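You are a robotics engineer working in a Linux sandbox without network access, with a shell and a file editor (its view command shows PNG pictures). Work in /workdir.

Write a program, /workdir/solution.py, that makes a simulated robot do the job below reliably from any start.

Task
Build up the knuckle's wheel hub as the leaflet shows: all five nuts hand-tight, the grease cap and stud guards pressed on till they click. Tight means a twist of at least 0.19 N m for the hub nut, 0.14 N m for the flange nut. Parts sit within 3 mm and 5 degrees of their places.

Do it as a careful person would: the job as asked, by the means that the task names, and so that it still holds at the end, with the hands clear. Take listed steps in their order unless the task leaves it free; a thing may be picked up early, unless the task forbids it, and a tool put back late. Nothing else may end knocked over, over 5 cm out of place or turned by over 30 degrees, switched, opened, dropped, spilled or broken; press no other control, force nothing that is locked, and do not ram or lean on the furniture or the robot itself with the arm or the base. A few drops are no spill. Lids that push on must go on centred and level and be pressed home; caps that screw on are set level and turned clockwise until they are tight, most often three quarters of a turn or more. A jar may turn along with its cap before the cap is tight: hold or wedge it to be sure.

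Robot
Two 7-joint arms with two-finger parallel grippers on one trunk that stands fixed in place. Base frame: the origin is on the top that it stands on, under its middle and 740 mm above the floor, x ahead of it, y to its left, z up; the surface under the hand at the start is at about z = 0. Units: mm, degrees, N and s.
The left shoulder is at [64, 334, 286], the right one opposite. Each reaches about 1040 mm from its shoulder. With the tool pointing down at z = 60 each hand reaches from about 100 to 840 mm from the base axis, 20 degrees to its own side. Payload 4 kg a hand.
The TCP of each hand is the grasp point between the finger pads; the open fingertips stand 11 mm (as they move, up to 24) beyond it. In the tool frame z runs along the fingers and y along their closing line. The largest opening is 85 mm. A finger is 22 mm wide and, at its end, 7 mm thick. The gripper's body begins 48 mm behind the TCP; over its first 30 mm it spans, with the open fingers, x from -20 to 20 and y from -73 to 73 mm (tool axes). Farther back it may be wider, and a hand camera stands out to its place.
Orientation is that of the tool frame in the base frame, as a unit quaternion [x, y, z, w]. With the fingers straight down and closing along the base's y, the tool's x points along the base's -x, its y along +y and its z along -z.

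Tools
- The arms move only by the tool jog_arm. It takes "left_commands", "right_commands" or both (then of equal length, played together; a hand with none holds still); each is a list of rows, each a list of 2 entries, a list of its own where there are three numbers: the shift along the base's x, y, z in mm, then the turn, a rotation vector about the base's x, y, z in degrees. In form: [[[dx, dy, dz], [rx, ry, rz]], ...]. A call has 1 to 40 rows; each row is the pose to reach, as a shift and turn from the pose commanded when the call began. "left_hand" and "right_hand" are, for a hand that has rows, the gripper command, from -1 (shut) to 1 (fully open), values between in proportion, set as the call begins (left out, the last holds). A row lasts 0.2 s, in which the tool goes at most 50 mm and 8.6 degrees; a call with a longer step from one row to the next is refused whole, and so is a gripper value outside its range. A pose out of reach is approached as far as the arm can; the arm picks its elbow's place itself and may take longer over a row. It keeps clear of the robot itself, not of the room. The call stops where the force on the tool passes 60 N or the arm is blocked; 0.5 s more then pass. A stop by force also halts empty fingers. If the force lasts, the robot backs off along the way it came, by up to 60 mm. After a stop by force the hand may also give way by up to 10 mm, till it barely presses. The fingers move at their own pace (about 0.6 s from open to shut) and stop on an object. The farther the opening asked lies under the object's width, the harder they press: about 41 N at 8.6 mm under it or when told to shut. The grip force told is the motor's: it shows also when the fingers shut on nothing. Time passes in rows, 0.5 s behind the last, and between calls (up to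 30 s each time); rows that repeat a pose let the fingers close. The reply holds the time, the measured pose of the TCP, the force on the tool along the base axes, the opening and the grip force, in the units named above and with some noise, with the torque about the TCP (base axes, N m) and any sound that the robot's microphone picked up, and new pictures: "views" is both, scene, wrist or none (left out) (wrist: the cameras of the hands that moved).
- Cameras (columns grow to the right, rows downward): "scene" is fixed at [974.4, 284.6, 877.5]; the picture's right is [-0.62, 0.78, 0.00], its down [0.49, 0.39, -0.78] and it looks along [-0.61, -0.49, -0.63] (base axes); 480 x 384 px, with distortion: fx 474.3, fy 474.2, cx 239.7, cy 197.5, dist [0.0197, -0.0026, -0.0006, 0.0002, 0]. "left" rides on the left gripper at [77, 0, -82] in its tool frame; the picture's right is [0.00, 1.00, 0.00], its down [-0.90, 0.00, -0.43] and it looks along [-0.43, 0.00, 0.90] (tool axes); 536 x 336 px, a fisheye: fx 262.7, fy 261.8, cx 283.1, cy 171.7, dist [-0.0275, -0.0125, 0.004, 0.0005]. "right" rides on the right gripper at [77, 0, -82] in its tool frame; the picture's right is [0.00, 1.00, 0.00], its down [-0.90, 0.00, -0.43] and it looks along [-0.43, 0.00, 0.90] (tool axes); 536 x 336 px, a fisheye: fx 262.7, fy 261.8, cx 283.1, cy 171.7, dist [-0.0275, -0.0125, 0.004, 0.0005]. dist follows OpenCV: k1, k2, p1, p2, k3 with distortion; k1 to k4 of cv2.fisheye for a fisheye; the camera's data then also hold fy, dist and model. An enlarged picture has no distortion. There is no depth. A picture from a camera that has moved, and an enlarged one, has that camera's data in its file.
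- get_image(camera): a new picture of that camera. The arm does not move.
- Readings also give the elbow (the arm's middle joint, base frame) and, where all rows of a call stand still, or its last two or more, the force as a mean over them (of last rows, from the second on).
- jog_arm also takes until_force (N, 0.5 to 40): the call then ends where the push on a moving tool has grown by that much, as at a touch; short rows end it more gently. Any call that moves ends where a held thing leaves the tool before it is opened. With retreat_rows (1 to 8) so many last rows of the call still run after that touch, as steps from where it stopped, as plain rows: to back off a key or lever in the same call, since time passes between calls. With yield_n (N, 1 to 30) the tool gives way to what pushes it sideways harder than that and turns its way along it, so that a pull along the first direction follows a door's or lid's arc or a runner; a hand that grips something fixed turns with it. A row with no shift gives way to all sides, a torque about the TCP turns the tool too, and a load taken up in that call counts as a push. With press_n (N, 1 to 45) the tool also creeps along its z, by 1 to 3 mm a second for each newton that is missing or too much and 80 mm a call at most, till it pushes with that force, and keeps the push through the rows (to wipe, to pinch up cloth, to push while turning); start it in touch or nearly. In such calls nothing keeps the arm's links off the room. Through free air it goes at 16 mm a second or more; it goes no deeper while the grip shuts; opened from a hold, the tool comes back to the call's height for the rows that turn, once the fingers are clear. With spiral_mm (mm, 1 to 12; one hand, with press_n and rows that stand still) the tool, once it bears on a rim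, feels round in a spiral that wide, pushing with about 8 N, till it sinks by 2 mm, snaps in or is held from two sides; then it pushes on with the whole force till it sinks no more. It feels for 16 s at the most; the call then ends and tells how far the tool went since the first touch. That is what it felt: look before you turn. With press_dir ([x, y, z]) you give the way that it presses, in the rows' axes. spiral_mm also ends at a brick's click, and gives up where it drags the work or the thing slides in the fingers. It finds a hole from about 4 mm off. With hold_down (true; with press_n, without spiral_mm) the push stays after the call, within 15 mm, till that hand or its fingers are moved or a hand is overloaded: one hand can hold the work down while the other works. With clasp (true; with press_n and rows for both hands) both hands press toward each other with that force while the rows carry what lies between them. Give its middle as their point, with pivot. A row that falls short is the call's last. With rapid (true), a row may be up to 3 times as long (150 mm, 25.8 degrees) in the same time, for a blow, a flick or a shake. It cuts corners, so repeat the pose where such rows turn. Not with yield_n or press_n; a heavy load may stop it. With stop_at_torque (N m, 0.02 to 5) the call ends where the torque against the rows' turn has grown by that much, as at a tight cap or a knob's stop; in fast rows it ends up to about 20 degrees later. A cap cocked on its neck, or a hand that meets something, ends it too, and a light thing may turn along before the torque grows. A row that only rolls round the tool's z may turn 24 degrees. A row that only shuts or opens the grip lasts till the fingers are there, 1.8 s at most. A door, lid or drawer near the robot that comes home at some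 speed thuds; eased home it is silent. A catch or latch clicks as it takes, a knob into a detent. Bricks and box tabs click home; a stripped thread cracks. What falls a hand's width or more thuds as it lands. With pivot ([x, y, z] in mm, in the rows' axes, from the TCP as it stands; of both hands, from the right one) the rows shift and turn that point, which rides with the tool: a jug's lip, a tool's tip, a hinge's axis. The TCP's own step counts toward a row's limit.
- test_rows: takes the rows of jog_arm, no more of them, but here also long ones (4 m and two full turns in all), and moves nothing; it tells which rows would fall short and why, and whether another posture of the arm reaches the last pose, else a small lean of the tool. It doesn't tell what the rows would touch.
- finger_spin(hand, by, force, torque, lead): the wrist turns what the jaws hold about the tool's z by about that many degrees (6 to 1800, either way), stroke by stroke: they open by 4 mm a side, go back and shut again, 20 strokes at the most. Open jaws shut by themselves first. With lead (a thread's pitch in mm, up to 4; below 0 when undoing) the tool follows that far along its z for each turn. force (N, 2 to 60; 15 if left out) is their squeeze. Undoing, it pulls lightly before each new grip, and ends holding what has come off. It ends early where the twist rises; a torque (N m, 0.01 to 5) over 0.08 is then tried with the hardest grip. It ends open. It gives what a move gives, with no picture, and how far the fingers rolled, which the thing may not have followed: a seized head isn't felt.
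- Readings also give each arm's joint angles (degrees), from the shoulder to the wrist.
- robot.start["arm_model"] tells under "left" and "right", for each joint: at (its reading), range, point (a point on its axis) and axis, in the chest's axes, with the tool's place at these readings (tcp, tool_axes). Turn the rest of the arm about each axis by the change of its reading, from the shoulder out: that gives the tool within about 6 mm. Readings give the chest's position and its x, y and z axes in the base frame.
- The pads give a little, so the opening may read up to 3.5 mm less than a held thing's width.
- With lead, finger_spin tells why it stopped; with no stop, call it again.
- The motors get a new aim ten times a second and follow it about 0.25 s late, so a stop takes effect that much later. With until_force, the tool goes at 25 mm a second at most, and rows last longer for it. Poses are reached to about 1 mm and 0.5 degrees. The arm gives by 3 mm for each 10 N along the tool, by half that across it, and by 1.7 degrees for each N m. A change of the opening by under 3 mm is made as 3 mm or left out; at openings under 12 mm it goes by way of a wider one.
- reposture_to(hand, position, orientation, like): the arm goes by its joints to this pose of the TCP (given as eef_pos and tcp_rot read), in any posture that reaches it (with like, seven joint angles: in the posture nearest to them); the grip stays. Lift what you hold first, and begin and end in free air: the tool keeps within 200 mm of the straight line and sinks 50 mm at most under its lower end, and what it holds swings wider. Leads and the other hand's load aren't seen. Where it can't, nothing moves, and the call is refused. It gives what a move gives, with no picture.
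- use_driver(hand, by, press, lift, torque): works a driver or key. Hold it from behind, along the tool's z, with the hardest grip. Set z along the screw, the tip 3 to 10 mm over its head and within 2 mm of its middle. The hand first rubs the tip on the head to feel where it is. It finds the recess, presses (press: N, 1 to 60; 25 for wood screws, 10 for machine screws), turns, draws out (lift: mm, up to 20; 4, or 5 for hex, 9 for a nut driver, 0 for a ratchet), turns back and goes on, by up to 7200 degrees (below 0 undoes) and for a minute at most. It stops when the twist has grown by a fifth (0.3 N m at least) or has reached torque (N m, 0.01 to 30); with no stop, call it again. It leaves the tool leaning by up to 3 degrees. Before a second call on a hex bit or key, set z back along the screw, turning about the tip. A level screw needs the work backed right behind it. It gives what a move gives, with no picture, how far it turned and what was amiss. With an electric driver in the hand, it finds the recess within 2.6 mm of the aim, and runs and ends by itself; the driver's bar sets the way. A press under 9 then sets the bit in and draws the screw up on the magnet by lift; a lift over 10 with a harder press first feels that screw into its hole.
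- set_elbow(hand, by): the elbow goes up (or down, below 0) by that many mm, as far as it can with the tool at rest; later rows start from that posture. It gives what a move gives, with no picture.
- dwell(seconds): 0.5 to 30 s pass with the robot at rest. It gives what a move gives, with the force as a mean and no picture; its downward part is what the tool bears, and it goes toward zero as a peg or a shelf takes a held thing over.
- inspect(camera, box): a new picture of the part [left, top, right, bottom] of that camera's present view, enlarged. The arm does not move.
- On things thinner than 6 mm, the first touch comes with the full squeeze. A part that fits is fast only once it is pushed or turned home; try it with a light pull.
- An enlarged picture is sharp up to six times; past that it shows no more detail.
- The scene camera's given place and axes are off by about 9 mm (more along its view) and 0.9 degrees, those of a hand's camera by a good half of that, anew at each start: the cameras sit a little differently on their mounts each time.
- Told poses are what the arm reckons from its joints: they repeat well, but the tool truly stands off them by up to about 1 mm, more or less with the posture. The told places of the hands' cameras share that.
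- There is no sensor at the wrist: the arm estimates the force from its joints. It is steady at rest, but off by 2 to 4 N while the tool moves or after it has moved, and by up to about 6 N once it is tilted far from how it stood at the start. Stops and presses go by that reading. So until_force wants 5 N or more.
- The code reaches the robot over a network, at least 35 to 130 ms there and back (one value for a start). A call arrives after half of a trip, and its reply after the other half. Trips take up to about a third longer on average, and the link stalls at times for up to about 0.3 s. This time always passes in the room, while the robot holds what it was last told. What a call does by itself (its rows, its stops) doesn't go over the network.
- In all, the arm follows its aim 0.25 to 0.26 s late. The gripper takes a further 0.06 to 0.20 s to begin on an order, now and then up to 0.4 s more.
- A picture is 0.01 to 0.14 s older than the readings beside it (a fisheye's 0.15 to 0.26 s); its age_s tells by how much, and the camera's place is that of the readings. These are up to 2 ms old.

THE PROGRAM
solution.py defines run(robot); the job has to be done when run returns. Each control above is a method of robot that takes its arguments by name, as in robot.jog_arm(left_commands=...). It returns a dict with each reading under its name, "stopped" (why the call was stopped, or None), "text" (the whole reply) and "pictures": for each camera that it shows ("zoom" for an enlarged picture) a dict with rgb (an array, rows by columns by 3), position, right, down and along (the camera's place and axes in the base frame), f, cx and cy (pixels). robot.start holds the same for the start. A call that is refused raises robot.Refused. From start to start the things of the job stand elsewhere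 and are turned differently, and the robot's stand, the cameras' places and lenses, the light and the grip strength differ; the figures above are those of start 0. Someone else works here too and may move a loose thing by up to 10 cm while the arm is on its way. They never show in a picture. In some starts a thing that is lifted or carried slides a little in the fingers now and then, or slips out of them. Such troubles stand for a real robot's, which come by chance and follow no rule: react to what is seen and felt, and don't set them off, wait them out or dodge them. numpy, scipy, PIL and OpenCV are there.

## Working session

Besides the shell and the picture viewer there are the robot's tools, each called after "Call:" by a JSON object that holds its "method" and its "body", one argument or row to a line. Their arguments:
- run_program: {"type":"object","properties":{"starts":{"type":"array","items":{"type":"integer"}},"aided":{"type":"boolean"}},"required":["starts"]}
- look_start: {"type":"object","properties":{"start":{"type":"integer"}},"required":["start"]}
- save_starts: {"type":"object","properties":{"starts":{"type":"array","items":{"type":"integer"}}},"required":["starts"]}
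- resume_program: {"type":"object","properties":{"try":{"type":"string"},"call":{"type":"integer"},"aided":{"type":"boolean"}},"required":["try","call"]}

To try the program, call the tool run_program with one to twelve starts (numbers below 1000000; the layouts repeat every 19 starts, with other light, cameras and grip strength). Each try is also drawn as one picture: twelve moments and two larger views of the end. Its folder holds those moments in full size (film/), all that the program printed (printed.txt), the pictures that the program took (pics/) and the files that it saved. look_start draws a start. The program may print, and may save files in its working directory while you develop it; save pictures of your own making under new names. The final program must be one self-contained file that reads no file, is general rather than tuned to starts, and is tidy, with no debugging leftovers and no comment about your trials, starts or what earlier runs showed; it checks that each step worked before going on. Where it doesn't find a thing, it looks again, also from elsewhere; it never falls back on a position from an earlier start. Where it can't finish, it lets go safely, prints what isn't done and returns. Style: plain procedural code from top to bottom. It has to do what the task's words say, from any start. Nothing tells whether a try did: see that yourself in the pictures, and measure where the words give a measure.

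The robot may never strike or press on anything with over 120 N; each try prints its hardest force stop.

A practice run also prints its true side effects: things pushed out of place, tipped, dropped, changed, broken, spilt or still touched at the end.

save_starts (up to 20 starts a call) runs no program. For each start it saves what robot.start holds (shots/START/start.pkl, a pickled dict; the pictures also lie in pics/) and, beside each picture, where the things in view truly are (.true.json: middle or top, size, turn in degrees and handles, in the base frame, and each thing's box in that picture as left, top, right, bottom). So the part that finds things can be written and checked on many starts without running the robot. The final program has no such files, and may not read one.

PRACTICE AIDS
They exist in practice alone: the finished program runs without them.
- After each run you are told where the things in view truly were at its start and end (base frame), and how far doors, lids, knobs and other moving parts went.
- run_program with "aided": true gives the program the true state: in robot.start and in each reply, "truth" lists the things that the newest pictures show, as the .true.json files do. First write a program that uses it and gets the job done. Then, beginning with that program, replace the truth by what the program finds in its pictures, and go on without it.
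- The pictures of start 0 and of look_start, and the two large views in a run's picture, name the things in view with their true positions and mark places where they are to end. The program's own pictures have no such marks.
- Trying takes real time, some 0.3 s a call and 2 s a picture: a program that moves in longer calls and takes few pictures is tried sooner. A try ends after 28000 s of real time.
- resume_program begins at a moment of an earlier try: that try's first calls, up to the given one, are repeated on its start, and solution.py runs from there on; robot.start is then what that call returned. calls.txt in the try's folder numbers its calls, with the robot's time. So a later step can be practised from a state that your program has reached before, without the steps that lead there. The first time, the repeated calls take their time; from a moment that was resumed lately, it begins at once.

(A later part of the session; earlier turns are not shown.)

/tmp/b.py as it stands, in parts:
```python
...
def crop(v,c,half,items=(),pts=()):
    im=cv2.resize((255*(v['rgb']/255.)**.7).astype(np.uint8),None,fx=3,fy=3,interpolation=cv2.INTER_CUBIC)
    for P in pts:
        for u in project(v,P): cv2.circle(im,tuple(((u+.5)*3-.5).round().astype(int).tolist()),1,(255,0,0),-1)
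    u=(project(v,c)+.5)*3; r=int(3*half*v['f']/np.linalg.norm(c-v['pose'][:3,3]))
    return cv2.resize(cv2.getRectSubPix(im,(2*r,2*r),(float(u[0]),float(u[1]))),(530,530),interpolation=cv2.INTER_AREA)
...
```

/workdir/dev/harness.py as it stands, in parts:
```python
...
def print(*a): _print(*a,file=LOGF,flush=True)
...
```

Call:
{"method": "run_program", "body": {
  "starts": [1035,1036,1037,1038,1039,1040,1041,1042,1043,1044,1045,1046]
}}

```text
start 1035: the program ran to its end; ended at 2173 s after 627 calls; force stops 0; side effects: none; picture: runs/039_start1035/film.png
truly, at the start (base frame, mm): splash shield middle [159.0, -603.0, 8.0], turned -69.0 degrees; bearing unit middle [438.0, -487.0, 24.0], turned 114.0 degrees; grease seal middle [407.0, -620.0, 4.0], turned -104.0 degrees; wheel hub middle [226.0, -140.0, 36.0], turned 22.0 degrees; hub washer middle [215.0, 85.0, 14.0], turned 90.0 degrees; guide bush middle [475.0, -77.0, 15.0], turned 52.0 degrees; guide bush middle [57.0, -239.0, 15.0], turned -178.0 degrees; speed sensor middle [173.0, -221.0, 29.0], turned -165.0 degrees; flange nut middle [403.0, 5.0, 7.0], turned 91.0 degrees; flange nut middle [25.0, -141.0, 7.0], turned 39.0 degrees; flange nut middle [414.0, -274.0, 7.0], turned -102.0 degrees; flange nut middle [425.0, -53.0, 7.0], turned 155.0 degrees; hub nut middle [302.0, 193.0, 7.0], turned -173.0 degrees; grease cap middle [307.0, 90.0, 12.0], turned -56.0 degrees; stud guard middle [388.0, 127.0, 13.0], turned 44.0 degrees; stud guard middle [431.0, -233.0, 13.0], turned -82.0 degrees
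truly, at the end (base frame, mm): splash shield middle [300.0, -315.0, 237.0], turned 90.0 degrees; bearing unit middle [315.0, -300.0, 231.0], turned 90.0 degrees; grease seal middle [315.0, -300.0, 255.0], turned -55.0 degrees; wheel hub middle [315.0, -300.0, 250.0], turned 180.0 degrees; hub washer middle [315.0, -300.0, 277.0], turned 29.0 degrees; guide bush middle [405.0, -234.0, 220.0], turned 40.0 degrees; guide bush middle [405.0, -362.0, 220.0], turned 60.0 degrees; speed sensor middle [274.0, -213.0, 237.0], turned 28.0 degrees; flange nut middle [351.0, -343.0, 243.0], turned 14.0 degrees; flange nut middle [279.0, -257.0, 243.0], turned 112.0 degrees; flange nut middle [351.0, -257.0, 243.0], turned -128.0 degrees; flange nut middle [279.0, -343.0, 243.0], turned 36.0 degrees; hub nut middle [315.0, -300.0, 285.0], turned 117.0 degrees; grease cap middle [315.0, -300.0, 288.0], turned -115.0 degrees; stud guard middle [350.0, -335.0, 278.0], turned -29.0 degrees; stud guard middle [280.0, -335.0, 278.0], turned 153.0 degrees
Going on after trouble with the shield: the shield does not sit in the fingers as it should
Going on after trouble with the shield: stopped in row 7 (right hand): the held thing left the tool; the commanded pose is now the measured one
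Going on after trouble with the hub: stopped in row 9 (right hand): the held thing left the tool; the commanded pose is now the measured one
The hub is built up.

start 1036: the program ran to its end; ended at 2129 s after 667 calls; force stops 0; side effects: none; picture: runs/039_start1036/film.png
truly, at the start (base frame, mm): splash shield middle [220.0, -582.0, 8.0], turned 29.0 degrees; bearing unit middle [421.0, -583.0, 24.0], turned 146.0 degrees; grease seal middle [263.0, -753.0, 4.0], turned 73.0 degrees; wheel hub middle [163.0, -148.0, 38.0], turned -6.0 degrees; hub washer middle [215.0, 85.0, 14.0], turned 90.0 degrees; guide bush middle [270.0, 35.0, 15.0], turned 25.0 degrees; guide bush middle [458.0, 30.0, 15.0], turned -90.0 degrees; speed sensor middle [211.0, 52.0, 19.0], turned 73.0 degrees; flange nut middle [70.0, -87.0, 7.0], turned -137.0 degrees; flange nut middle [287.0, -54.0, 7.0], turned 28.0 degrees; flange nut middle [396.0, 14.0, 7.0], turned 155.0 degrees; flange nut middle [460.0, -291.0, 7.0], turned 53.0 degrees; hub nut middle [320.0, 222.0, 7.0], turned 129.0 degrees; grease cap middle [420.0, -142.0, 12.0], turned -161.0 degrees; stud guard middle [378.0, 238.0, 13.0], turned 75.0 degrees; stud guard middle [297.0, 100.0, 13.0], turned 67.0 degrees
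truly, at the end (base frame, mm): splash shield middle [298.0, -315.0, 237.0], turned 90.0 degrees; bearing unit middle [315.0, -300.0, 231.0], turned -90.0 degrees; grease seal middle [315.0, -300.0, 255.0], turned 148.0 degrees; wheel hub middle [315.0, -300.0, 250.0], turned -90.0 degrees; hub washer middle [315.0, -300.0, 277.0], turned 30.0 degrees; guide bush middle [405.0, -234.0, 220.0], turned -19.0 degrees; guide bush middle [405.0, -362.0, 220.0], turned 87.0 degrees; speed sensor middle [274.0, -213.0, 237.0], turned 86.0 degrees; flange nut middle [351.0, -343.0, 243.0], turned -169.0 degrees; flange nut middle [351.0, -257.0, 243.0], turned -86.0 degrees; flange nut middle [279.0, -343.0, 243.0], turned 90.0 degrees; flange nut middle [279.0, -257.0, 243.0], turned 116.0 degrees; hub nut middle [315.0, -300.0, 285.0], turned 43.0 degrees; grease cap middle [315.0, -300.0, 288.0], turned -176.0 degrees; stud guard middle [280.0, -334.0, 278.0], turned 13.0 degrees; stud guard middle [280.0, -265.0, 278.0], turned -1.0 degrees
Going on after trouble with the bush: stopped in row 3 (right hand): the held thing left the tool; the commanded pose is now the measured one
Going on after trouble with the hub nut: stopped in row 8 (right hand): the held thing left the tool; the commanded pose is now the measured one
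The hub is built up.

start 1037: the program ran to its end; ended at 2071 s after 626 calls; force stops 0; side effects: none; picture: runs/039_start1037/film.png
truly, at the start (base frame, mm): splash shield middle [178.0, -582.0, 8.0], turned -83.0 degrees; bearing unit middle [375.0, -564.0, 24.0], turned -172.0 degrees; grease seal middle [416.0, -712.0, 4.0], turned -168.0 degrees; wheel hub middle [273.0, -127.0, 36.0], turned 49.0 degrees; hub washer middle [215.0, 85.0, 14.0], turned 90.0 degrees; guide bush middle [475.0, -37.0, 15.0], turned 87.0 degrees; guide bush middle [384.0, 8.0, 15.0], turned -15.0 degrees; speed sensor middle [267.0, -20.0, 8.0], turned 153.0 degrees; flange nut middle [105.0, -89.0, 7.0], turned 52.0 degrees; flange nut middle [365.0, 242.0, 7.0], turned 62.0 degrees; flange nut middle [288.0, 152.0, 7.0], turned -128.0 degrees; flange nut middle [286.0, 41.0, 7.0], turned 126.0 degrees; hub nut middle [195.0, 170.0, 7.0], turned -158.0 degrees; grease cap middle [412.0, 78.0, 12.0], turned -25.0 degrees; stud guard middle [459.0, -166.0, 13.0], turned -147.0 degrees; stud guard middle [421.0, -257.0, 13.0], turned -73.0 degrees
truly, at the end (base frame, mm): splash shield middle [300.0, -317.0, 237.0], turned 90.0 degrees; bearing unit middle [315.0, -300.0, 231.0], turned -90.0 degrees; grease seal middle [315.0, -300.0, 255.0], turned -110.0 degrees; wheel hub middle [315.0, -300.0, 250.0], turned 90.0 degrees; hub washer middle [315.0, -300.0, 277.0], turned 30.0 degrees; guide bush middle [405.0, -362.0, 220.0], turned 42.0 degrees; guide bush middle [405.0, -234.0, 220.0], turned -43.0 degrees; speed sensor middle [274.0, -213.0, 237.0], turned 3.0 degrees; flange nut middle [351.0, -257.0, 243.0], turned -26.0 degrees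; flange nut middle [351.0, -343.0, 243.0], turned -49.0 degrees; flange nut middle [279.0, -343.0, 243.0], turned 152.0 degrees; flange nut middle [279.0, -257.0, 243.0], turned 55.0 degrees; hub nut middle [315.0, -300.0, 285.0], turned 101.0 degrees; grease cap middle [315.0, -300.0, 288.0], turned -69.0 degrees; stud guard middle [281.0, -335.0, 278.0], turned -165.0 degrees; stud guard middle [281.0, -266.0, 278.0], turned 59.0 degrees
Going on after trouble with the hub: the hub is no longer where it was
Going on after trouble with the hub: the hub is no longer where it was
The hub is built up.

start 1038: the program ran to its end; ended at 2445 s after 715 calls; force stops 0; side effects: none; picture: runs/039_start1038/film.png
truly, at the start (base frame, mm): splash shield middle [225.0, -552.0, 8.0], turned 124.0 degrees; bearing unit middle [431.0, -491.0, 24.0], turned 41.0 degrees; grease seal middle [444.0, -682.0, 4.0], turned 132.0 degrees; wheel hub middle [219.0, 34.0, 34.0], turned 108.0 degrees; hub washer middle [215.0, 85.0, 14.0], turned 90.0 degrees; guide bush middle [354.0, -136.0, 15.0], turned 124.0 degrees; guide bush middle [144.0, 149.0, 15.0], turned -73.0 degrees; speed sensor middle [205.0, -283.0, 29.0], turned -10.0 degrees; flange nut middle [154.0, -113.0, 7.0], turned -106.0 degrees; flange nut middle [346.0, 178.0, 7.0], turned 4.0 degrees; flange nut middle [431.0, -367.0, 7.0], turned 138.0 degrees; flange nut middle [468.0, -273.0, 7.0], turned -92.0 degrees; hub nut middle [399.0, 77.0, 7.0], turned 106.0 degrees; grease cap middle [480.0, -108.0, 12.0], turned -148.0 degrees; stud guard middle [455.0, -196.0, 13.0], turned 44.0 degrees; stud guard middle [394.0, -185.0, 13.0], turned 124.0 degrees
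truly, at the end (base frame, mm): splash shield middle [299.0, -315.0, 237.0], turned 90.0 degrees; bearing unit middle [315.0, -300.0, 231.0], turned 90.0 degrees; grease seal middle [315.0, -300.0, 255.0], turned 176.0 degrees; wheel hub middle [315.0, -300.0, 250.0], turned 0.0 degrees; hub washer middle [315.0, -300.0, 277.0], turned 30.0 degrees; guide bush middle [405.0, -234.0, 220.0], turned 36.0 degrees; guide bush middle [405.0, -362.0, 220.0], turned -166.0 degrees; speed sensor middle [274.0, -213.0, 237.0], turned 110.0 degrees; flange nut middle [351.0, -257.0, 243.0], turned -145.0 degrees; flange nut middle [351.0, -343.0, 243.0], turned -77.0 degrees; flange nut middle [279.0, -257.0, 243.0], turned -120.0 degrees; flange nut middle [279.0, -343.0, 243.0], turned -106.0 degrees; hub nut middle [315.0, -300.0, 285.0], turned 45.0 degrees; grease cap middle [315.0, -300.0, 288.0], turned -163.0 degrees; stud guard middle [281.0, -265.0, 278.0], turned 44.0 degrees; stud guard middle [350.0, -335.0, 278.0], turned 94.0 degrees
Going on after trouble with the bush: stopped in row 3 (right hand): the held thing left the tool; the commanded pose is now the measured one
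Going on after trouble with the shield: the fingers touched something at the shield
Going on after trouble with the shield: the shield does not sit in the fingers as it should
Going on after trouble with the shield: stopped in row 10 (right hand): the held thing left the tool; the commanded pose is now the measured one
Going on after trouble with the hub: the hub is no longer where it was
The hub is built up.

start 1039: the program ran to its end; ended at 2048 s after 617 calls; force stops 0; side effects: none; picture: runs/039_start1039/film.png
truly, at the start (base frame, mm): splash shield middle [225.0, -696.0, 8.0], turned -63.0 degrees; bearing unit middle [435.0, -463.0, 24.0], turned 180.0 degrees; grease seal middle [417.0, -355.0, 4.0], turned -177.0 degrees; wheel hub middle [165.0, -96.0, 38.0], turned -60.0 degrees; hub washer middle [215.0, 85.0, 14.0], turned 90.0 degrees; guide bush middle [190.0, 12.0, 15.0], turned 7.0 degrees; guide bush middle [481.0, 33.0, 15.0], turned -176.0 degrees; speed sensor middle [392.0, -195.0, 19.0], turned -62.0 degrees; flange nut middle [277.0, 22.0, 7.0], turned -117.0 degrees; flange nut middle [483.0, -33.0, 7.0], turned -121.0 degrees; flange nut middle [119.0, 69.0, 7.0], turned -130.0 degrees; flange nut middle [381.0, 154.0, 7.0], turned -11.0 degrees; hub nut middle [381.0, -97.0, 7.0], turned 75.0 degrees; grease cap middle [422.0, 73.0, 12.0], turned 60.0 degrees; stud guard middle [323.0, -142.0, 13.0], turned -55.0 degrees; stud guard middle [424.0, -56.0, 13.0], turned 173.0 degrees
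truly, at the end (base frame, mm): splash shield middle [299.0, -315.0, 237.0], turned 90.0 degrees; bearing unit middle [315.0, -300.0, 231.0], turned -89.0 degrees; grease seal middle [316.0, -300.0, 255.0], turned -161.0 degrees; wheel hub middle [315.0, -300.0, 250.0], turned -90.0 degrees; hub washer middle [315.0, -300.0, 277.0], turned 30.0 degrees; guide bush middle [405.0, -234.0, 220.0], turned -50.0 degrees; guide bush middle [405.0, -362.0, 220.0], turned 137.0 degrees; speed sensor middle [274.0, -213.0, 237.0], turned -141.0 degrees; flange nut middle [351.0, -257.0, 243.0], turned -174.0 degrees; flange nut middle [279.0, -343.0, 243.0], turned -163.0 degrees; flange nut middle [351.0, -343.0, 243.0], turned 119.0 degrees; flange nut middle [279.0, -257.0, 243.0], turned -32.0 degrees; hub nut middle [315.0, -300.0, 285.0], turned 26.0 degrees; grease cap middle [315.0, -300.0, 288.0], turned 15.0 degrees; stud guard middle [350.0, -266.0, 278.0], turned -85.0 degrees; stud guard middle [281.0, -265.0, 278.0], turned 112.0 degrees
Going on after trouble with the flange nut: the flange nut is not in the fingers
Going on after trouble with the flange nut: there is no way to grasp the flange nut
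The hub is built up.

start 1040: the program ran to its end; ended at 1924 s after 579 calls; force stops 0; side effects: none; picture: runs/039_start1040/film.png
truly, at the start (base frame, mm): splash shield middle [218.0, -541.0, 8.0], turned -98.0 degrees; bearing unit middle [406.0, -541.0, 24.0], turned -67.0 degrees; grease seal middle [389.0, -731.0, 4.0], turned -132.0 degrees; wheel hub middle [205.0, -129.0, 38.0], turned 175.0 degrees; hub washer middle [215.0, 85.0, 14.0], turned 90.0 degrees; guide bush middle [193.0, 28.0, 15.0], turned 153.0 degrees; guide bush middle [149.0, 173.0, 15.0], turned -59.0 degrees; speed sensor middle [293.0, 80.0, 19.0], turned -6.0 degrees; flange nut middle [379.0, -76.0, 7.0], turned -164.0 degrees; flange nut middle [121.0, 21.0, 7.0], turned 89.0 degrees; flange nut middle [348.0, 170.0, 7.0], turned -138.0 degrees; flange nut middle [371.0, -155.0, 7.0], turned 31.0 degrees; hub nut middle [498.0, 21.0, 7.0], turned -1.0 degrees; grease cap middle [235.0, 225.0, 12.0], turned -11.0 degrees; stud guard middle [301.0, -141.0, 13.0], turned 95.0 degrees; stud guard middle [428.0, 1.0, 13.0], turned 12.0 degrees
truly, at the end (base frame, mm): splash shield middle [300.0, -316.0, 237.0], turned 90.0 degrees; bearing unit middle [315.0, -300.0, 231.0], turned -90.0 degrees; grease seal middle [315.0, -300.0, 255.0], turned -73.0 degrees; wheel hub middle [315.0, -300.0, 250.0], turned 90.0 degrees; hub washer middle [315.0, -300.0, 277.0], turned 30.0 degrees; guide bush middle [405.0, -362.0, 220.0], turned 53.0 degrees; guide bush middle [405.0, -234.0, 220.0], turned -119.0 degrees; speed sensor middle [274.0, -213.0, 237.0], turned 50.0 degrees; flange nut middle [279.0, -257.0, 243.0], turned 119.0 degrees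; flange nut middle [279.0, -343.0, 243.0], turned -28.0 degrees; flange nut middle [351.0, -343.0, 243.0], turned 88.0 degrees; flange nut middle [351.0, -257.0, 243.0], turned 7.0 degrees; hub nut middle [315.0, -300.0, 285.0], turned -50.0 degrees; grease cap middle [315.0, -300.0, 288.0], turned -68.0 degrees; stud guard middle [349.0, -265.0, 278.0], turned 65.0 degrees; stud guard middle [280.0, -335.0, 278.0], turned -29.0 degrees
Going on after trouble with the bush: the bush is not in the fingers
The hub is built up.

start 1041: the program ran to its end; ended at 1916 s after 567 calls; force stops 0; side effects: none; picture: runs/039_start1041/film.png
truly, at the start (base frame, mm): splash shield middle [178.0, -684.0, 8.0], turned 35.0 degrees; bearing unit middle [336.0, -484.0, 24.0], turned -75.0 degrees; grease seal middle [422.0, -758.0, 4.0], turned -25.0 degrees; wheel hub middle [138.0, -89.0, 38.0], turned -155.0 degrees; hub washer middle [215.0, 85.0, 14.0], turned 90.0 degrees; guide bush middle [480.0, 24.0, 15.0], turned -107.0 degrees; guide bush middle [400.0, 4.0, 15.0], turned -130.0 degrees; speed sensor middle [329.0, 98.0, 19.0], turned 148.0 degrees; flange nut middle [405.0, 67.0, 7.0], turned 150.0 degrees; flange nut middle [129.0, 47.0, 7.0], turned -25.0 degrees; flange nut middle [401.0, -356.0, 7.0], turned -173.0 degrees; flange nut middle [462.0, 131.0, 7.0], turned -179.0 degrees; hub nut middle [460.0, -316.0, 7.0], turned 87.0 degrees; grease cap middle [429.0, 181.0, 12.0], turned 85.0 degrees; stud guard middle [135.0, 8.0, 13.0], turned 169.0 degrees; stud guard middle [360.0, -135.0, 13.0], turned -39.0 degrees
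truly, at the end (base frame, mm): splash shield middle [299.0, -315.0, 237.0], turned 90.0 degrees; bearing unit middle [315.0, -300.0, 231.0], turned -90.0 degrees; grease seal middle [315.0, -300.0, 255.0], turned 35.0 degrees; wheel hub middle [315.0, -300.0, 250.0], turned 180.0 degrees; hub washer middle [315.0, -300.0, 277.0], turned 30.0 degrees; guide bush middle [405.0, -362.0, 220.0], turned -150.0 degrees; guide bush middle [405.0, -234.0, 220.0], turned -156.0 degrees; speed sensor middle [274.0, -213.0, 237.0], turned -169.0 degrees; flange nut middle [279.0, -257.0, 243.0], turned 103.0 degrees; flange nut middle [351.0, -257.0, 243.0], turned -102.0 degrees; flange nut middle [351.0, -343.0, 243.0], turned 177.0 degrees; flange nut middle [279.0, -343.0, 243.0], turned 104.0 degrees; hub nut middle [315.0, -300.0, 285.0], turned 70.0 degrees; grease cap middle [315.0, -300.0, 288.0], turned 40.0 degrees; stud guard middle [280.0, -266.0, 278.0], turned 114.0 degrees; stud guard middle [350.0, -266.0, 278.0], turned -41.0 degrees
Going on after trouble with the sensor: stopped in row 5 (right hand): the held thing left the tool; the commanded pose is now the measured one
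Going on after trouble with the flange nut: stopped in row 9 (right hand): the held thing left the tool; the commanded pose is now the measured one
The hub is built up.

start 1042: the program ran to its end; ended at 2083 s after 608 calls; force stops 0; side effects: none; picture: runs/039_start1042/film.png
truly, at the start (base frame, mm): splash shield middle [260.0, -685.0, 8.0], turned -95.0 degrees; bearing unit middle [407.0, -507.0, 24.0], turned 156.0 degrees; grease seal middle [437.0, -731.0, 4.0], turned 146.0 degrees; wheel hub middle [339.0, 187.0, 38.0], turned -108.0 degrees; hub washer middle [215.0, 85.0, 14.0], turned 90.0 degrees; guide bush middle [387.0, -84.0, 15.0], turned 91.0 degrees; guide bush middle [91.0, -59.0, 15.0], turned -142.0 degrees; speed sensor middle [200.0, 124.0, 19.0], turned -53.0 degrees; flange nut middle [347.0, 68.0, 7.0], turned -57.0 degrees; flange nut middle [159.0, -165.0, 7.0], turned -104.0 degrees; flange nut middle [374.0, -24.0, 7.0], turned 91.0 degrees; flange nut middle [431.0, -203.0, 7.0], turned -100.0 degrees; hub nut middle [143.0, -71.0, 7.0], turned -148.0 degrees; grease cap middle [251.0, -150.0, 12.0], turned -71.0 degrees; stud guard middle [477.0, -93.0, 13.0], turned 27.0 degrees; stud guard middle [448.0, -258.0, 13.0], turned -1.0 degrees
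truly, at the end (base frame, mm): splash shield middle [300.0, -315.0, 237.0], turned 90.0 degrees; bearing unit middle [315.0, -300.0, 231.0], turned -90.0 degrees; grease seal middle [315.0, -300.0, 255.0], turned -156.0 degrees; wheel hub middle [315.0, -300.0, 250.0], turned 180.0 degrees; hub washer middle [315.0, -299.0, 277.0], turned 30.0 degrees; guide bush middle [405.0, -234.0, 220.0], turned 63.0 degrees; guide bush middle [405.0, -362.0, 220.0], turned 141.0 degrees; speed sensor middle [274.0, -213.0, 237.0], turned -36.0 degrees; flange nut middle [279.0, -343.0, 243.0], turned -135.0 degrees; flange nut middle [351.0, -343.0, 243.0], turned -153.0 degrees; flange nut middle [279.0, -257.0, 243.0], turned 43.0 degrees; flange nut middle [351.0, -257.0, 243.0], turned -133.0 degrees; hub nut middle [315.0, -300.0, 285.0], turned 130.0 degrees; grease cap middle [315.0, -300.0, 288.0], turned -86.0 degrees; stud guard middle [280.0, -334.0, 278.0], turned -12.0 degrees; stud guard middle [350.0, -265.0, 278.0], turned 27.0 degrees
Going on after trouble with the shield: the shield does not sit in the fingers as it should
Going on after trouble with the hub: the hub has slipped out
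Going on after trouble with the hub: stopped in row 4 (right hand): the held thing left the tool; the commanded pose is now the measured one
Going on after trouble with the cap: the cap is no longer where it was
The hub is built up.

start 1043: the program ran to its end; ended at 2044 s after 581 calls; force stops 0; side effects: none; picture: runs/039_start1043/film.png
truly, at the start (base frame, mm): splash shield middle [193.0, -532.0, 8.0], turned 71.0 degrees; bearing unit middle [408.0, -519.0, 24.0], turned 20.0 degrees; grease seal middle [404.0, -687.0, 4.0], turned -125.0 degrees; wheel hub middle [145.0, 49.0, 38.0], turned 19.0 degrees; hub washer middle [215.0, 135.0, 14.0], turned 90.0 degrees; guide bush middle [101.0, -40.0, 15.0], turned 60.0 degrees; guide bush middle [180.0, -51.0, 15.0], turned -29.0 degrees; speed sensor middle [222.0, -75.0, 19.0], turned -49.0 degrees; flange nut middle [458.0, -86.0, 7.0], turned -158.0 degrees; flange nut middle [475.0, -270.0, 7.0], turned 136.0 degrees; flange nut middle [367.0, 107.0, 7.0], turned 113.0 degrees; flange nut middle [404.0, -201.0, 7.0], turned -133.0 degrees; hub nut middle [129.0, 185.0, 7.0], turned 112.0 degrees; grease cap middle [286.0, 261.0, 12.0], turned 146.0 degrees; stud guard middle [395.0, -47.0, 13.0], turned -81.0 degrees; stud guard middle [259.0, -61.0, 13.0], turned 180.0 degrees
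truly, at the end (base frame, mm): splash shield middle [299.0, -265.0, 237.0], turned 90.0 degrees; bearing unit middle [315.0, -250.0, 231.0], turned 91.0 degrees; grease seal middle [316.0, -250.0, 255.0], turned -64.0 degrees; wheel hub middle [315.0, -250.0, 250.0], turned 0.0 degrees; hub washer middle [316.0, -250.0, 277.0], turned 31.0 degrees; guide bush middle [405.0, -312.0, 220.0], turned 73.0 degrees; guide bush middle [405.0, -184.0, 220.0], turned -78.0 degrees; speed sensor middle [274.0, -163.0, 237.0], turned 12.0 degrees; flange nut middle [279.0, -293.0, 243.0], turned 168.0 degrees; flange nut middle [279.0, -207.0, 243.0], turned 132.0 degrees; flange nut middle [351.0, -293.0, 243.0], turned 42.0 degrees; flange nut middle [351.0, -207.0, 243.0], turned -117.0 degrees; hub nut middle [315.0, -250.0, 285.0], turned 11.0 degrees; grease cap middle [315.0, -250.0, 288.0], turned 85.0 degrees; stud guard middle [280.0, -216.0, 278.0], turned -117.0 degrees; stud guard middle [349.0, -215.0, 278.0], turned 110.0 degrees
Going on after trouble with the shield: stopped in row 9 (right hand): the held thing left the tool; the commanded pose is now the measured one
Going on after trouble with the hub: the hub is no longer where it was
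The hub is built up.

start 1044: the program ran to its end; ended at 2036 s after 569 calls; force stops 0; side effects: none; picture: runs/039_start1044/film.png
truly, at the start (base frame, mm): splash shield middle [246.0, -597.0, 8.0], turned -180.0 degrees; bearing unit middle [412.0, -616.0, 24.0], turned -169.0 degrees; grease seal middle [433.0, -471.0, 4.0], turned 35.0 degrees; wheel hub middle [81.0, -125.0, 38.0], turned -73.0 degrees; hub washer middle [215.0, 85.0, 14.0], turned 90.0 degrees; guide bush middle [282.0, 16.0, 15.0], turned -24.0 degrees; guide bush middle [171.0, 17.0, 15.0], turned -124.0 degrees; speed sensor middle [283.0, -36.0, 19.0], turned -68.0 degrees; flange nut middle [457.0, -329.0, 7.0], turned 135.0 degrees; flange nut middle [379.0, -46.0, 7.0], turned 167.0 degrees; flange nut middle [462.0, -248.0, 7.0], turned -121.0 degrees; flange nut middle [379.0, -161.0, 7.0], turned 75.0 degrees; hub nut middle [111.0, 58.0, 7.0], turned 141.0 degrees; grease cap middle [319.0, 132.0, 12.0], turned 112.0 degrees; stud guard middle [445.0, -134.0, 13.0], turned 149.0 degrees; stud guard middle [265.0, -166.0, 13.0], turned 111.0 degrees
truly, at the end (base frame, mm): splash shield middle [299.0, -316.0, 237.0], turned 90.0 degrees; bearing unit middle [315.0, -300.0, 231.0], turned -90.0 degrees; grease seal middle [316.0, -300.0, 255.0], turned 65.0 degrees; wheel hub middle [315.0, -300.0, 250.0], turned -90.0 degrees; hub washer middle [315.0, -300.0, 277.0], turned 30.0 degrees; guide bush middle [405.0, -362.0, 220.0], turned -83.0 degrees; guide bush middle [405.0, -234.0, 220.0], turned 177.0 degrees; speed sensor middle [274.0, -213.0, 237.0], turned -132.0 degrees; flange nut middle [351.0, -257.0, 243.0], turned 170.0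 degrees; flange nut middle [279.0, -343.0, 243.0], turned 137.0 degrees; flange nut middle [279.0, -257.0, 243.0], turned -122.0 degrees; flange nut middle [351.0, -343.0, 243.0], turned -91.0 degrees; hub nut middle [315.0, -300.0, 285.0], turned 42.0 degrees; grease cap middle [315.0, -300.0, 288.0], turned 52.0 degrees; stud guard middle [280.0, -265.0, 278.0], turned 119.0 degrees; stud guard middle [349.0, -335.0, 278.0], turned -33.0 degrees
The hub is built up.

start 1045: the program ran to its end; ended at 2469 s after 752 calls; force stops 0; side effects: none; picture: runs/039_start1045/film.png
truly, at the start (base frame, mm): splash shield middle [198.0, -703.0, 8.0], turned -178.0 degrees; bearing unit middle [407.0, -584.0, 24.0], turned 10.0 degrees; grease seal middle [415.0, -385.0, 4.0], turned -122.0 degrees; wheel hub middle [144.0, -14.0, 38.0], turned 0.0 degrees; hub washer middle [215.0, 85.0, 14.0], turned 90.0 degrees; guide bush middle [215.0, -68.0, 13.0], turned 42.0 degrees; guide bush middle [430.0, -90.0, 15.0], turned 27.0 degrees; speed sensor middle [233.0, -256.0, 29.0], turned 48.0 degrees; flange nut middle [410.0, 57.0, 7.0], turned -166.0 degrees; flange nut middle [65.0, 47.0, 7.0], turned -114.0 degrees; flange nut middle [283.0, 83.0, 7.0], turned 135.0 degrees; flange nut middle [229.0, 162.0, 7.0], turned -125.0 degrees; hub nut middle [91.0, -177.0, 7.0], turned 164.0 degrees; grease cap middle [166.0, 154.0, 12.0], turned 96.0 degrees; stud guard middle [406.0, -228.0, 13.0], turned 37.0 degrees; stud guard middle [384.0, -97.0, 13.0], turned -113.0 degrees
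truly, at the end (base frame, mm): splash shield middle [300.0, -315.0, 237.0], turned 90.0 degrees; bearing unit middle [315.0, -300.0, 231.0], turned 91.0 degrees; grease seal middle [315.0, -300.0, 255.0], turned -109.0 degrees; wheel hub middle [315.0, -300.0, 250.0], turned -90.0 degrees; hub washer middle [315.0, -301.0, 277.0], turned 29.0 degrees; guide bush middle [405.0, -362.0, 220.0], turned 172.0 degrees; guide bush middle [405.0, -234.0, 220.0], turned 14.0 degrees; speed sensor middle [274.0, -213.0, 237.0], turned -165.0 degrees; flange nut middle [351.0, -257.0, 243.0], turned 127.0 degrees; flange nut middle [279.0, -343.0, 243.0], turned 138.0 degrees; flange nut middle [351.0, -343.0, 243.0], turned 56.0 degrees; flange nut middle [279.0, -257.0, 243.0], turned 132.0 degrees; hub nut middle [315.0, -300.0, 285.0], turned 4.0 degrees; grease cap middle [315.0, -300.0, 288.0], turned 21.0 degrees; stud guard middle [280.0, -266.0, 278.0], turned 142.0 degrees; stud guard middle [350.0, -266.0, 278.0], turned -132.0 degrees
Going on after trouble with the sensor: the sensor does not lie as it seemed
Going on after trouble with the sensor: the sensor is no longer where it was
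Going on after trouble with the flange nut: stopped in row 8 (right hand): the held thing left the tool; the commanded pose is now the measured one
Going on after trouble with the flange nut: stopped in row 3 (right hand): the held thing left the tool; the commanded pose is now the measured one
The hub is built up.

start 1046: the program ran to its end; ended at 2004 s after 597 calls; force stops 0; side effects: none; picture: runs/039_start1046/film.png
truly, at the start (base frame, mm): splash shield middle [242.0, -581.0, 8.0], turned -2.0 degrees; bearing unit middle [405.0, -465.0, 24.0], turned -82.0 degrees; grease seal middle [410.0, -659.0, 4.0], turned 4.0 degrees; wheel hub middle [408.0, -74.0, 38.0], turned 98.0 degrees; hub washer middle [215.0, 85.0, 14.0], turned 90.0 degrees; guide bush middle [485.0, -288.0, 15.0], turned -124.0 degrees; guide bush middle [80.0, -175.0, 15.0], turned 135.0 degrees; speed sensor middle [195.0, 176.0, 19.0], turned 60.0 degrees; flange nut middle [158.0, -145.0, 7.0], turned 40.0 degrees; flange nut middle [244.0, 10.0, 7.0], turned -170.0 degrees; flange nut middle [294.0, -160.0, 7.0], turned -123.0 degrees; flange nut middle [451.0, 162.0, 7.0], turned -13.0 degrees; hub nut middle [314.0, 173.0, 7.0], turned -91.0 degrees; grease cap middle [420.0, -288.0, 12.0], turned -62.0 degrees; stud guard middle [281.0, -61.0, 13.0], turned 10.0 degrees; stud guard middle [373.0, 92.0, 13.0], turned 174.0 degrees
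truly, at the end (base frame, mm): splash shield middle [298.0, -316.0, 237.0], turned 89.0 degrees; bearing unit middle [315.0, -300.0, 231.0], turned -90.0 degrees; grease seal middle [315.0, -300.0, 255.0], turned 50.0 degrees; wheel hub middle [315.0, -300.0, 250.0], turned 90.0 degrees; hub washer middle [315.0, -300.0, 277.0], turned 30.0 degrees; guide bush middle [405.0, -234.0, 220.0], turned -108.0 degrees; guide bush middle [405.0, -362.0, 220.0], turned -16.0 degrees; speed sensor middle [274.0, -213.0, 237.0], turned 104.0 degrees; flange nut middle [279.0, -343.0, 243.0], turned -29.0 degrees; flange nut middle [351.0, -257.0, 243.0], turned 126.0 degrees; flange nut middle [351.0, -343.0, 243.0], turned 90.0 degrees; flange nut middle [279.0, -257.0, 243.0], turned -35.0 degrees; hub nut middle [315.0, -300.0, 285.0], turned -168.0 degrees; grease cap middle [315.0, -300.0, 288.0], turned -65.0 degrees; stud guard middle [350.0, -266.0, 278.0], turned -18.0 degrees; stud guard middle [280.0, -265.0, 278.0], turned 101.0 degrees
Going on after trouble with the shield: the shield does not sit in the fingers as it should
Going on after trouble with the flange nut: stopped in row 3 (right hand): the held thing left the tool; the commanded pose is now the measured one
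The hub is built up.
```

```bash
cd /workdir; ls runs/039_start1035 runs/039_start1035/film; tail -5 runs/039_start1035/calls.txt | cut -c1-260; for r in runs/039_start*; do echo "$r spins $(grep -c finger_spin $r/calls.txt) torque $(grep -c 'torque asked' $r/calls.txt) clicks $(grep -ci 'click\|snap' $r/calls.txt) crack $(grep -ci 'crack' $r/calls.txt) slips $(grep -c 'left the tool\|slipped out' $r/printed.txt)"; done; grep -m3 finger_spin runs/039_start1035/calls.txt | cut -c1-300
```

```text
runs/039_start1035:
calls.txt
film
film.png
pics
printed.txt
solution.py

runs/039_start1035/film:
00_0s.png
01_40s.png
02_97s.png
03_142s.png
04_207s.png
05_329s.png
06_573s.png
07_1056s.png
08_1290s.png
09_1519s.png
10_1937s.png
11_2173s.png
623 2167.9 s jog_arm
624 2170.1 s reposture_to
625 2171.3 s jog_arm
626 2171.4 s inspect
627 2172.5 s jog_arm
runs/039_start1035 spins 15 torque 0 clicks 0 crack 0 slips 2
runs/039_start1036 spins 15 torque 0 clicks 0 crack 0 slips 2
runs/039_start1037 spins 15 torque 0 clicks 0 crack 0 slips 0
runs/039_start1038 spins 15 torque 0 clicks 0 crack 0 slips 2
runs/039_start1039 spins 15 torque 0 clicks 0 crack 0 slips 0
runs/039_start1040 spins 15 torque 0 clicks 0 crack 0 slips 0
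runs/039_start1041 spins 15 torque 0 clicks 0 crack 0 slips 2
runs/039_start1042 spins 15 torque 0 clicks 0 crack 0 slips 2
runs/039_start1043 spins 15 torque 0 clicks 0 crack 0 slips 1
runs/039_start1044 spins 16 torque 0 clicks 0 crack 0 slips 0
runs/039_start1045 spins 15 torque 0 clicks 0 crack 0 slips 2
runs/039_start1046 spins 15 torque 0 clicks 0 crack 0 slips 1
220 502.4 s finger_spin
221 572.5 s finger_spin
222 622.9 s finger_spin
```

View /workdir/runs/039_start1035/film.png

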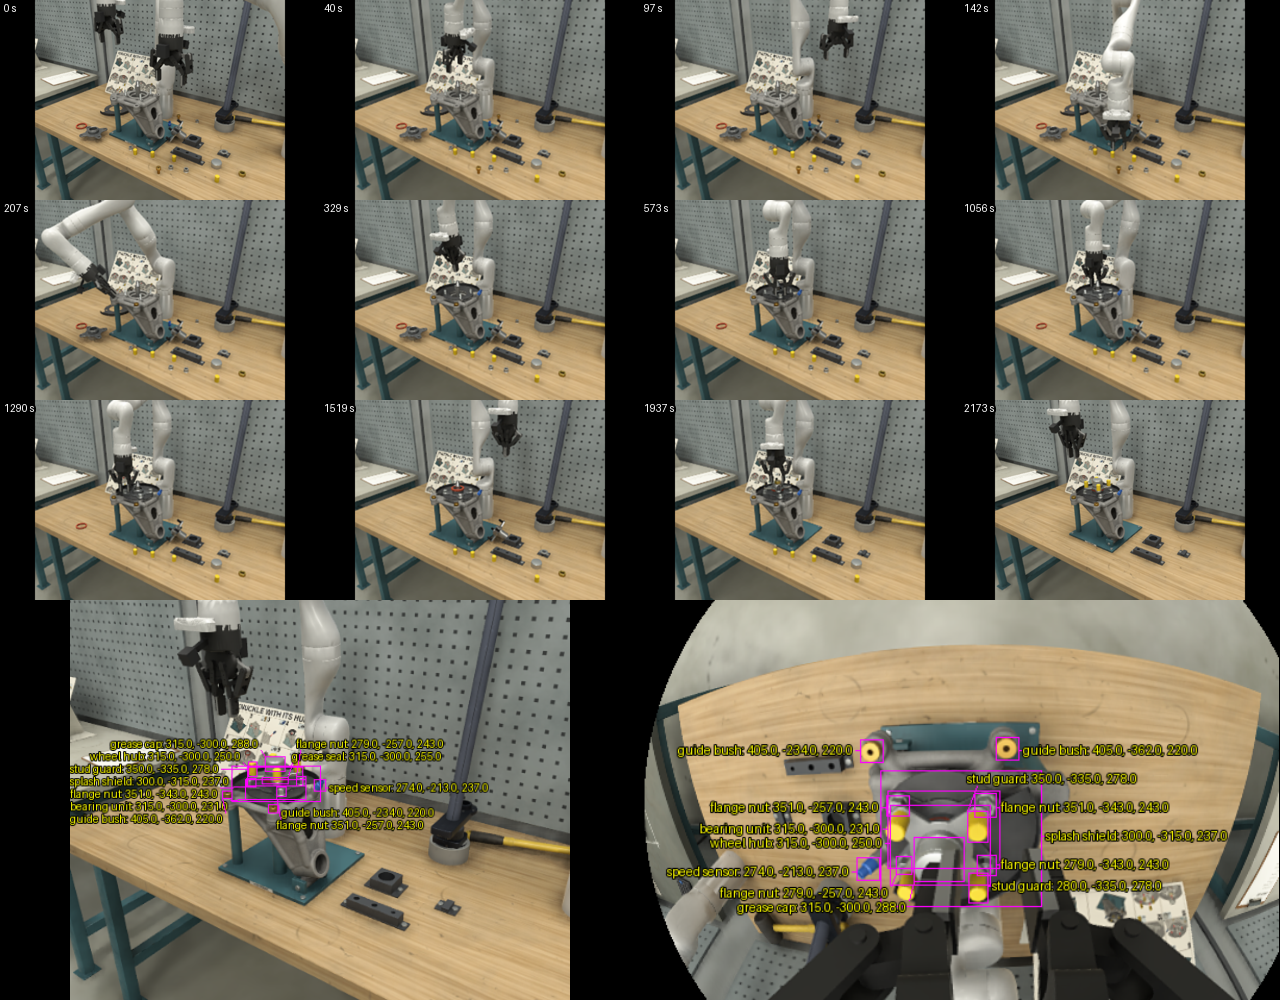

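```bash
cd /workdir; python3 - <<'E'
from PIL import Image, ImageDraw
import glob
runs=sorted(glob.glob('runs/039_start*')); W=400;H=300
sheet=Image.new('RGB',(4*W,3*H))
for i,r in enumerate(runs):
    im=Image.open(r+'/film.png').convert('RGB').crop((790,700,1090,925)).resize((W,H),Image.LANCZOS)
    ImageDraw.Draw(im).text((4,4),r[-4:],fill=(255,0,0)); sheet.paste(im,((i%4)*W,(i//4)*H))
sheet.save('/tmp/ends039.png')
E
cmp solution.py runs/039_start1046/solution.py && echo same; grep -n "#" solution.py | grep -v -- "-----" | cut -c1-170; awk 'length>135' solution.py | wc -l
```

```text
same
18:PERCH_HEIGHT = 454.0  # of the wrist over the shoulder
21:SPARE = 4.0  # kept free round the hand's body and the arm, unless nothing else helps
22:EASY, AWKWARD = 4.5, 30.0  # limits for the cost of a grasp
23:FLATTEST = 0.35  # the least downward share of the fingers' direction when a part is set down
239:# A part's frame has z along its axis, pointing up once it is fitted. "rests" are the tilts at which it can lie
240:# on the bench; "period" is the turn after which it looks the same (0 for round parts).
285:SHELVES = {'hub holder': (BORE_LEVEL, 20), 'washer rest': (REST_LEVEL, 13)}  # height and radius on which a part rests
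305:# How a part is held: the height of the fingertips on it from above, the height at which it is held from the side,
306:# its width, and the places (x, y, turn of the hand).
321:LEDGES = {'bush': 20, 'washer': 3.4}  # how low the fingertips can go on a seated part, where it is less than in its grip
322:PINCH, SHAFT = 13, 36  # the openings for fishing out a bush, and on the hub's shaft
727:# The hand's turn and lean, the camera's distance, and the ray of the tool along which the spindle shows.
1130:        own = own[:0]  # a part that sits askew in the fingers has to be let go all the same
1161:        return [(4.0, shifted(pads, -6 * axis))] * (thing['kind'] == 'hub' and not from_above)  # any lower, its weight swings it
1201:        if kind == 'washer' and lean:  # only the fingers' low corners catch it
1296:            cost += 8  # held like this, the part could only be set down on its head
1358:# The parts in their order, each with its seat in the knuckle's frame; the guards' seats turn with the hub.
1367:HOME = {'shield': 5, 'bearing': 5, 'hub': 5, 'guard': 5, 'washer': 10}  # how high a seated part can seem to stand
1375:# Places of the hand (x, y, z, turn, lean) from which its camera sees the whole bench.
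1529:        follow([tool()] * 4, press_n=8, press_dir=[0, 0, -1])  # it is only caught with the fingertips on its ground
1622:# Each of the next four helps with a thing that the right hand cannot grasp well, and gives whether it did anything.
1759:    lifted = shifted(tool(), 15 * Z)  # the wrist may be wound by more than half a turn; its own angle tells the way back
2
```

View /tmp/ends039.png

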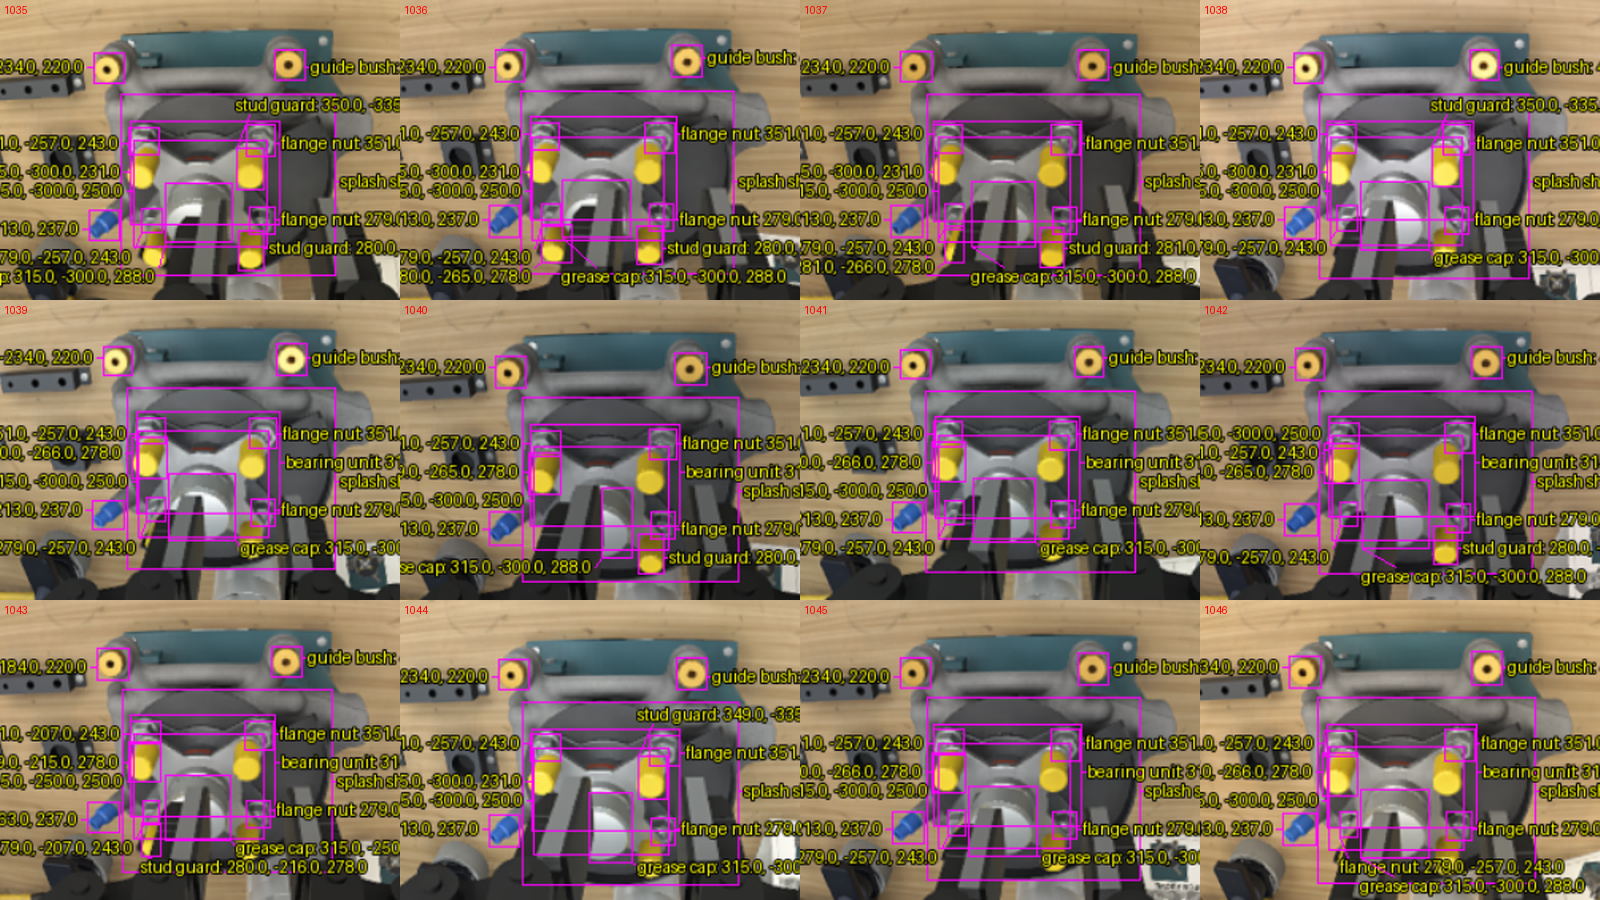

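```bash
cd /workdir; python3 - <<'E'
from PIL import Image, ImageDraw
import glob
runs=sorted(glob.glob('runs/039_start*')); W=400;H=300
sheet=Image.new('RGB',(4*W,3*H))
for i,r in enumerate(runs):
    im=Image.open(sorted(glob.glob(r+'/film/11_*'))[0]).convert('RGB'); w,h=im.size
    im=im.crop((int(.28*w),int(.33*h),int(.58*w),int(.33*h+.225*w))).resize((W,H),Image.LANCZOS)
    ImageDraw.Draw(im).text((4,4),r[-4:],fill=(255,0,0)); sheet.paste(im,((i%4)*W,(i//4)*H))
print(w,h); sheet.save('/tmp/ends039b.png')
E
cat runs/039_start*/printed.txt | grep -c "left the tool\|slipped out"; grep -l "left the tool\|slipped out" runs/039_start*/printed.txt | wc -l; cat runs/039_start*/printed.txt | grep "touched"
```

```text
640 400
14
8
Going on after trouble with the shield: the fingers touched something at the shield
```

View /tmp/ends039b.png

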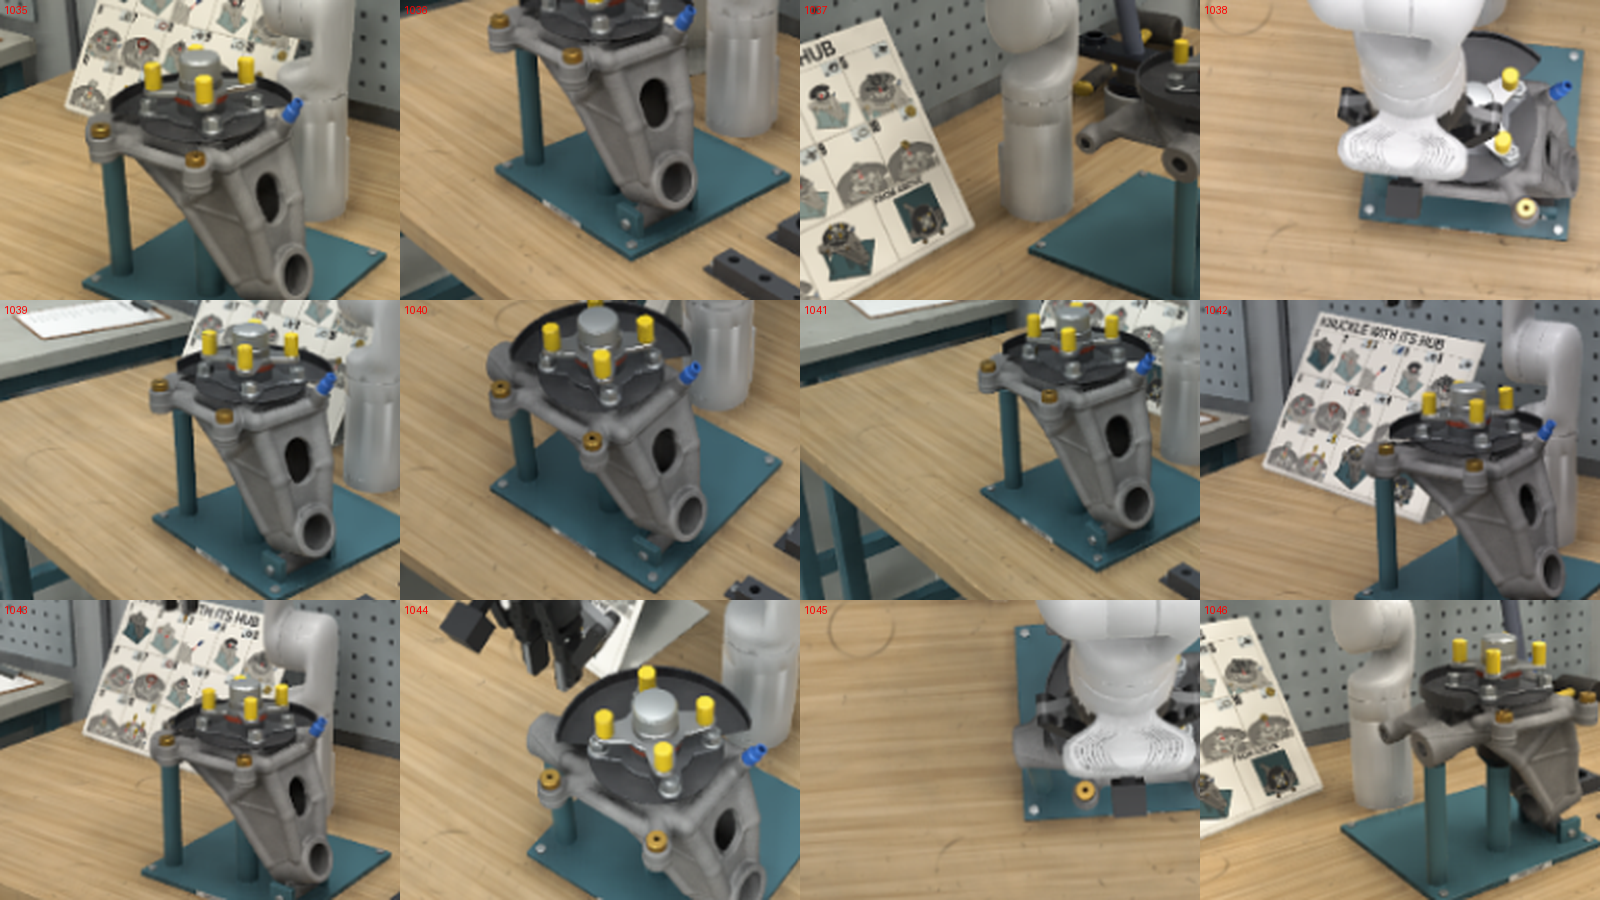

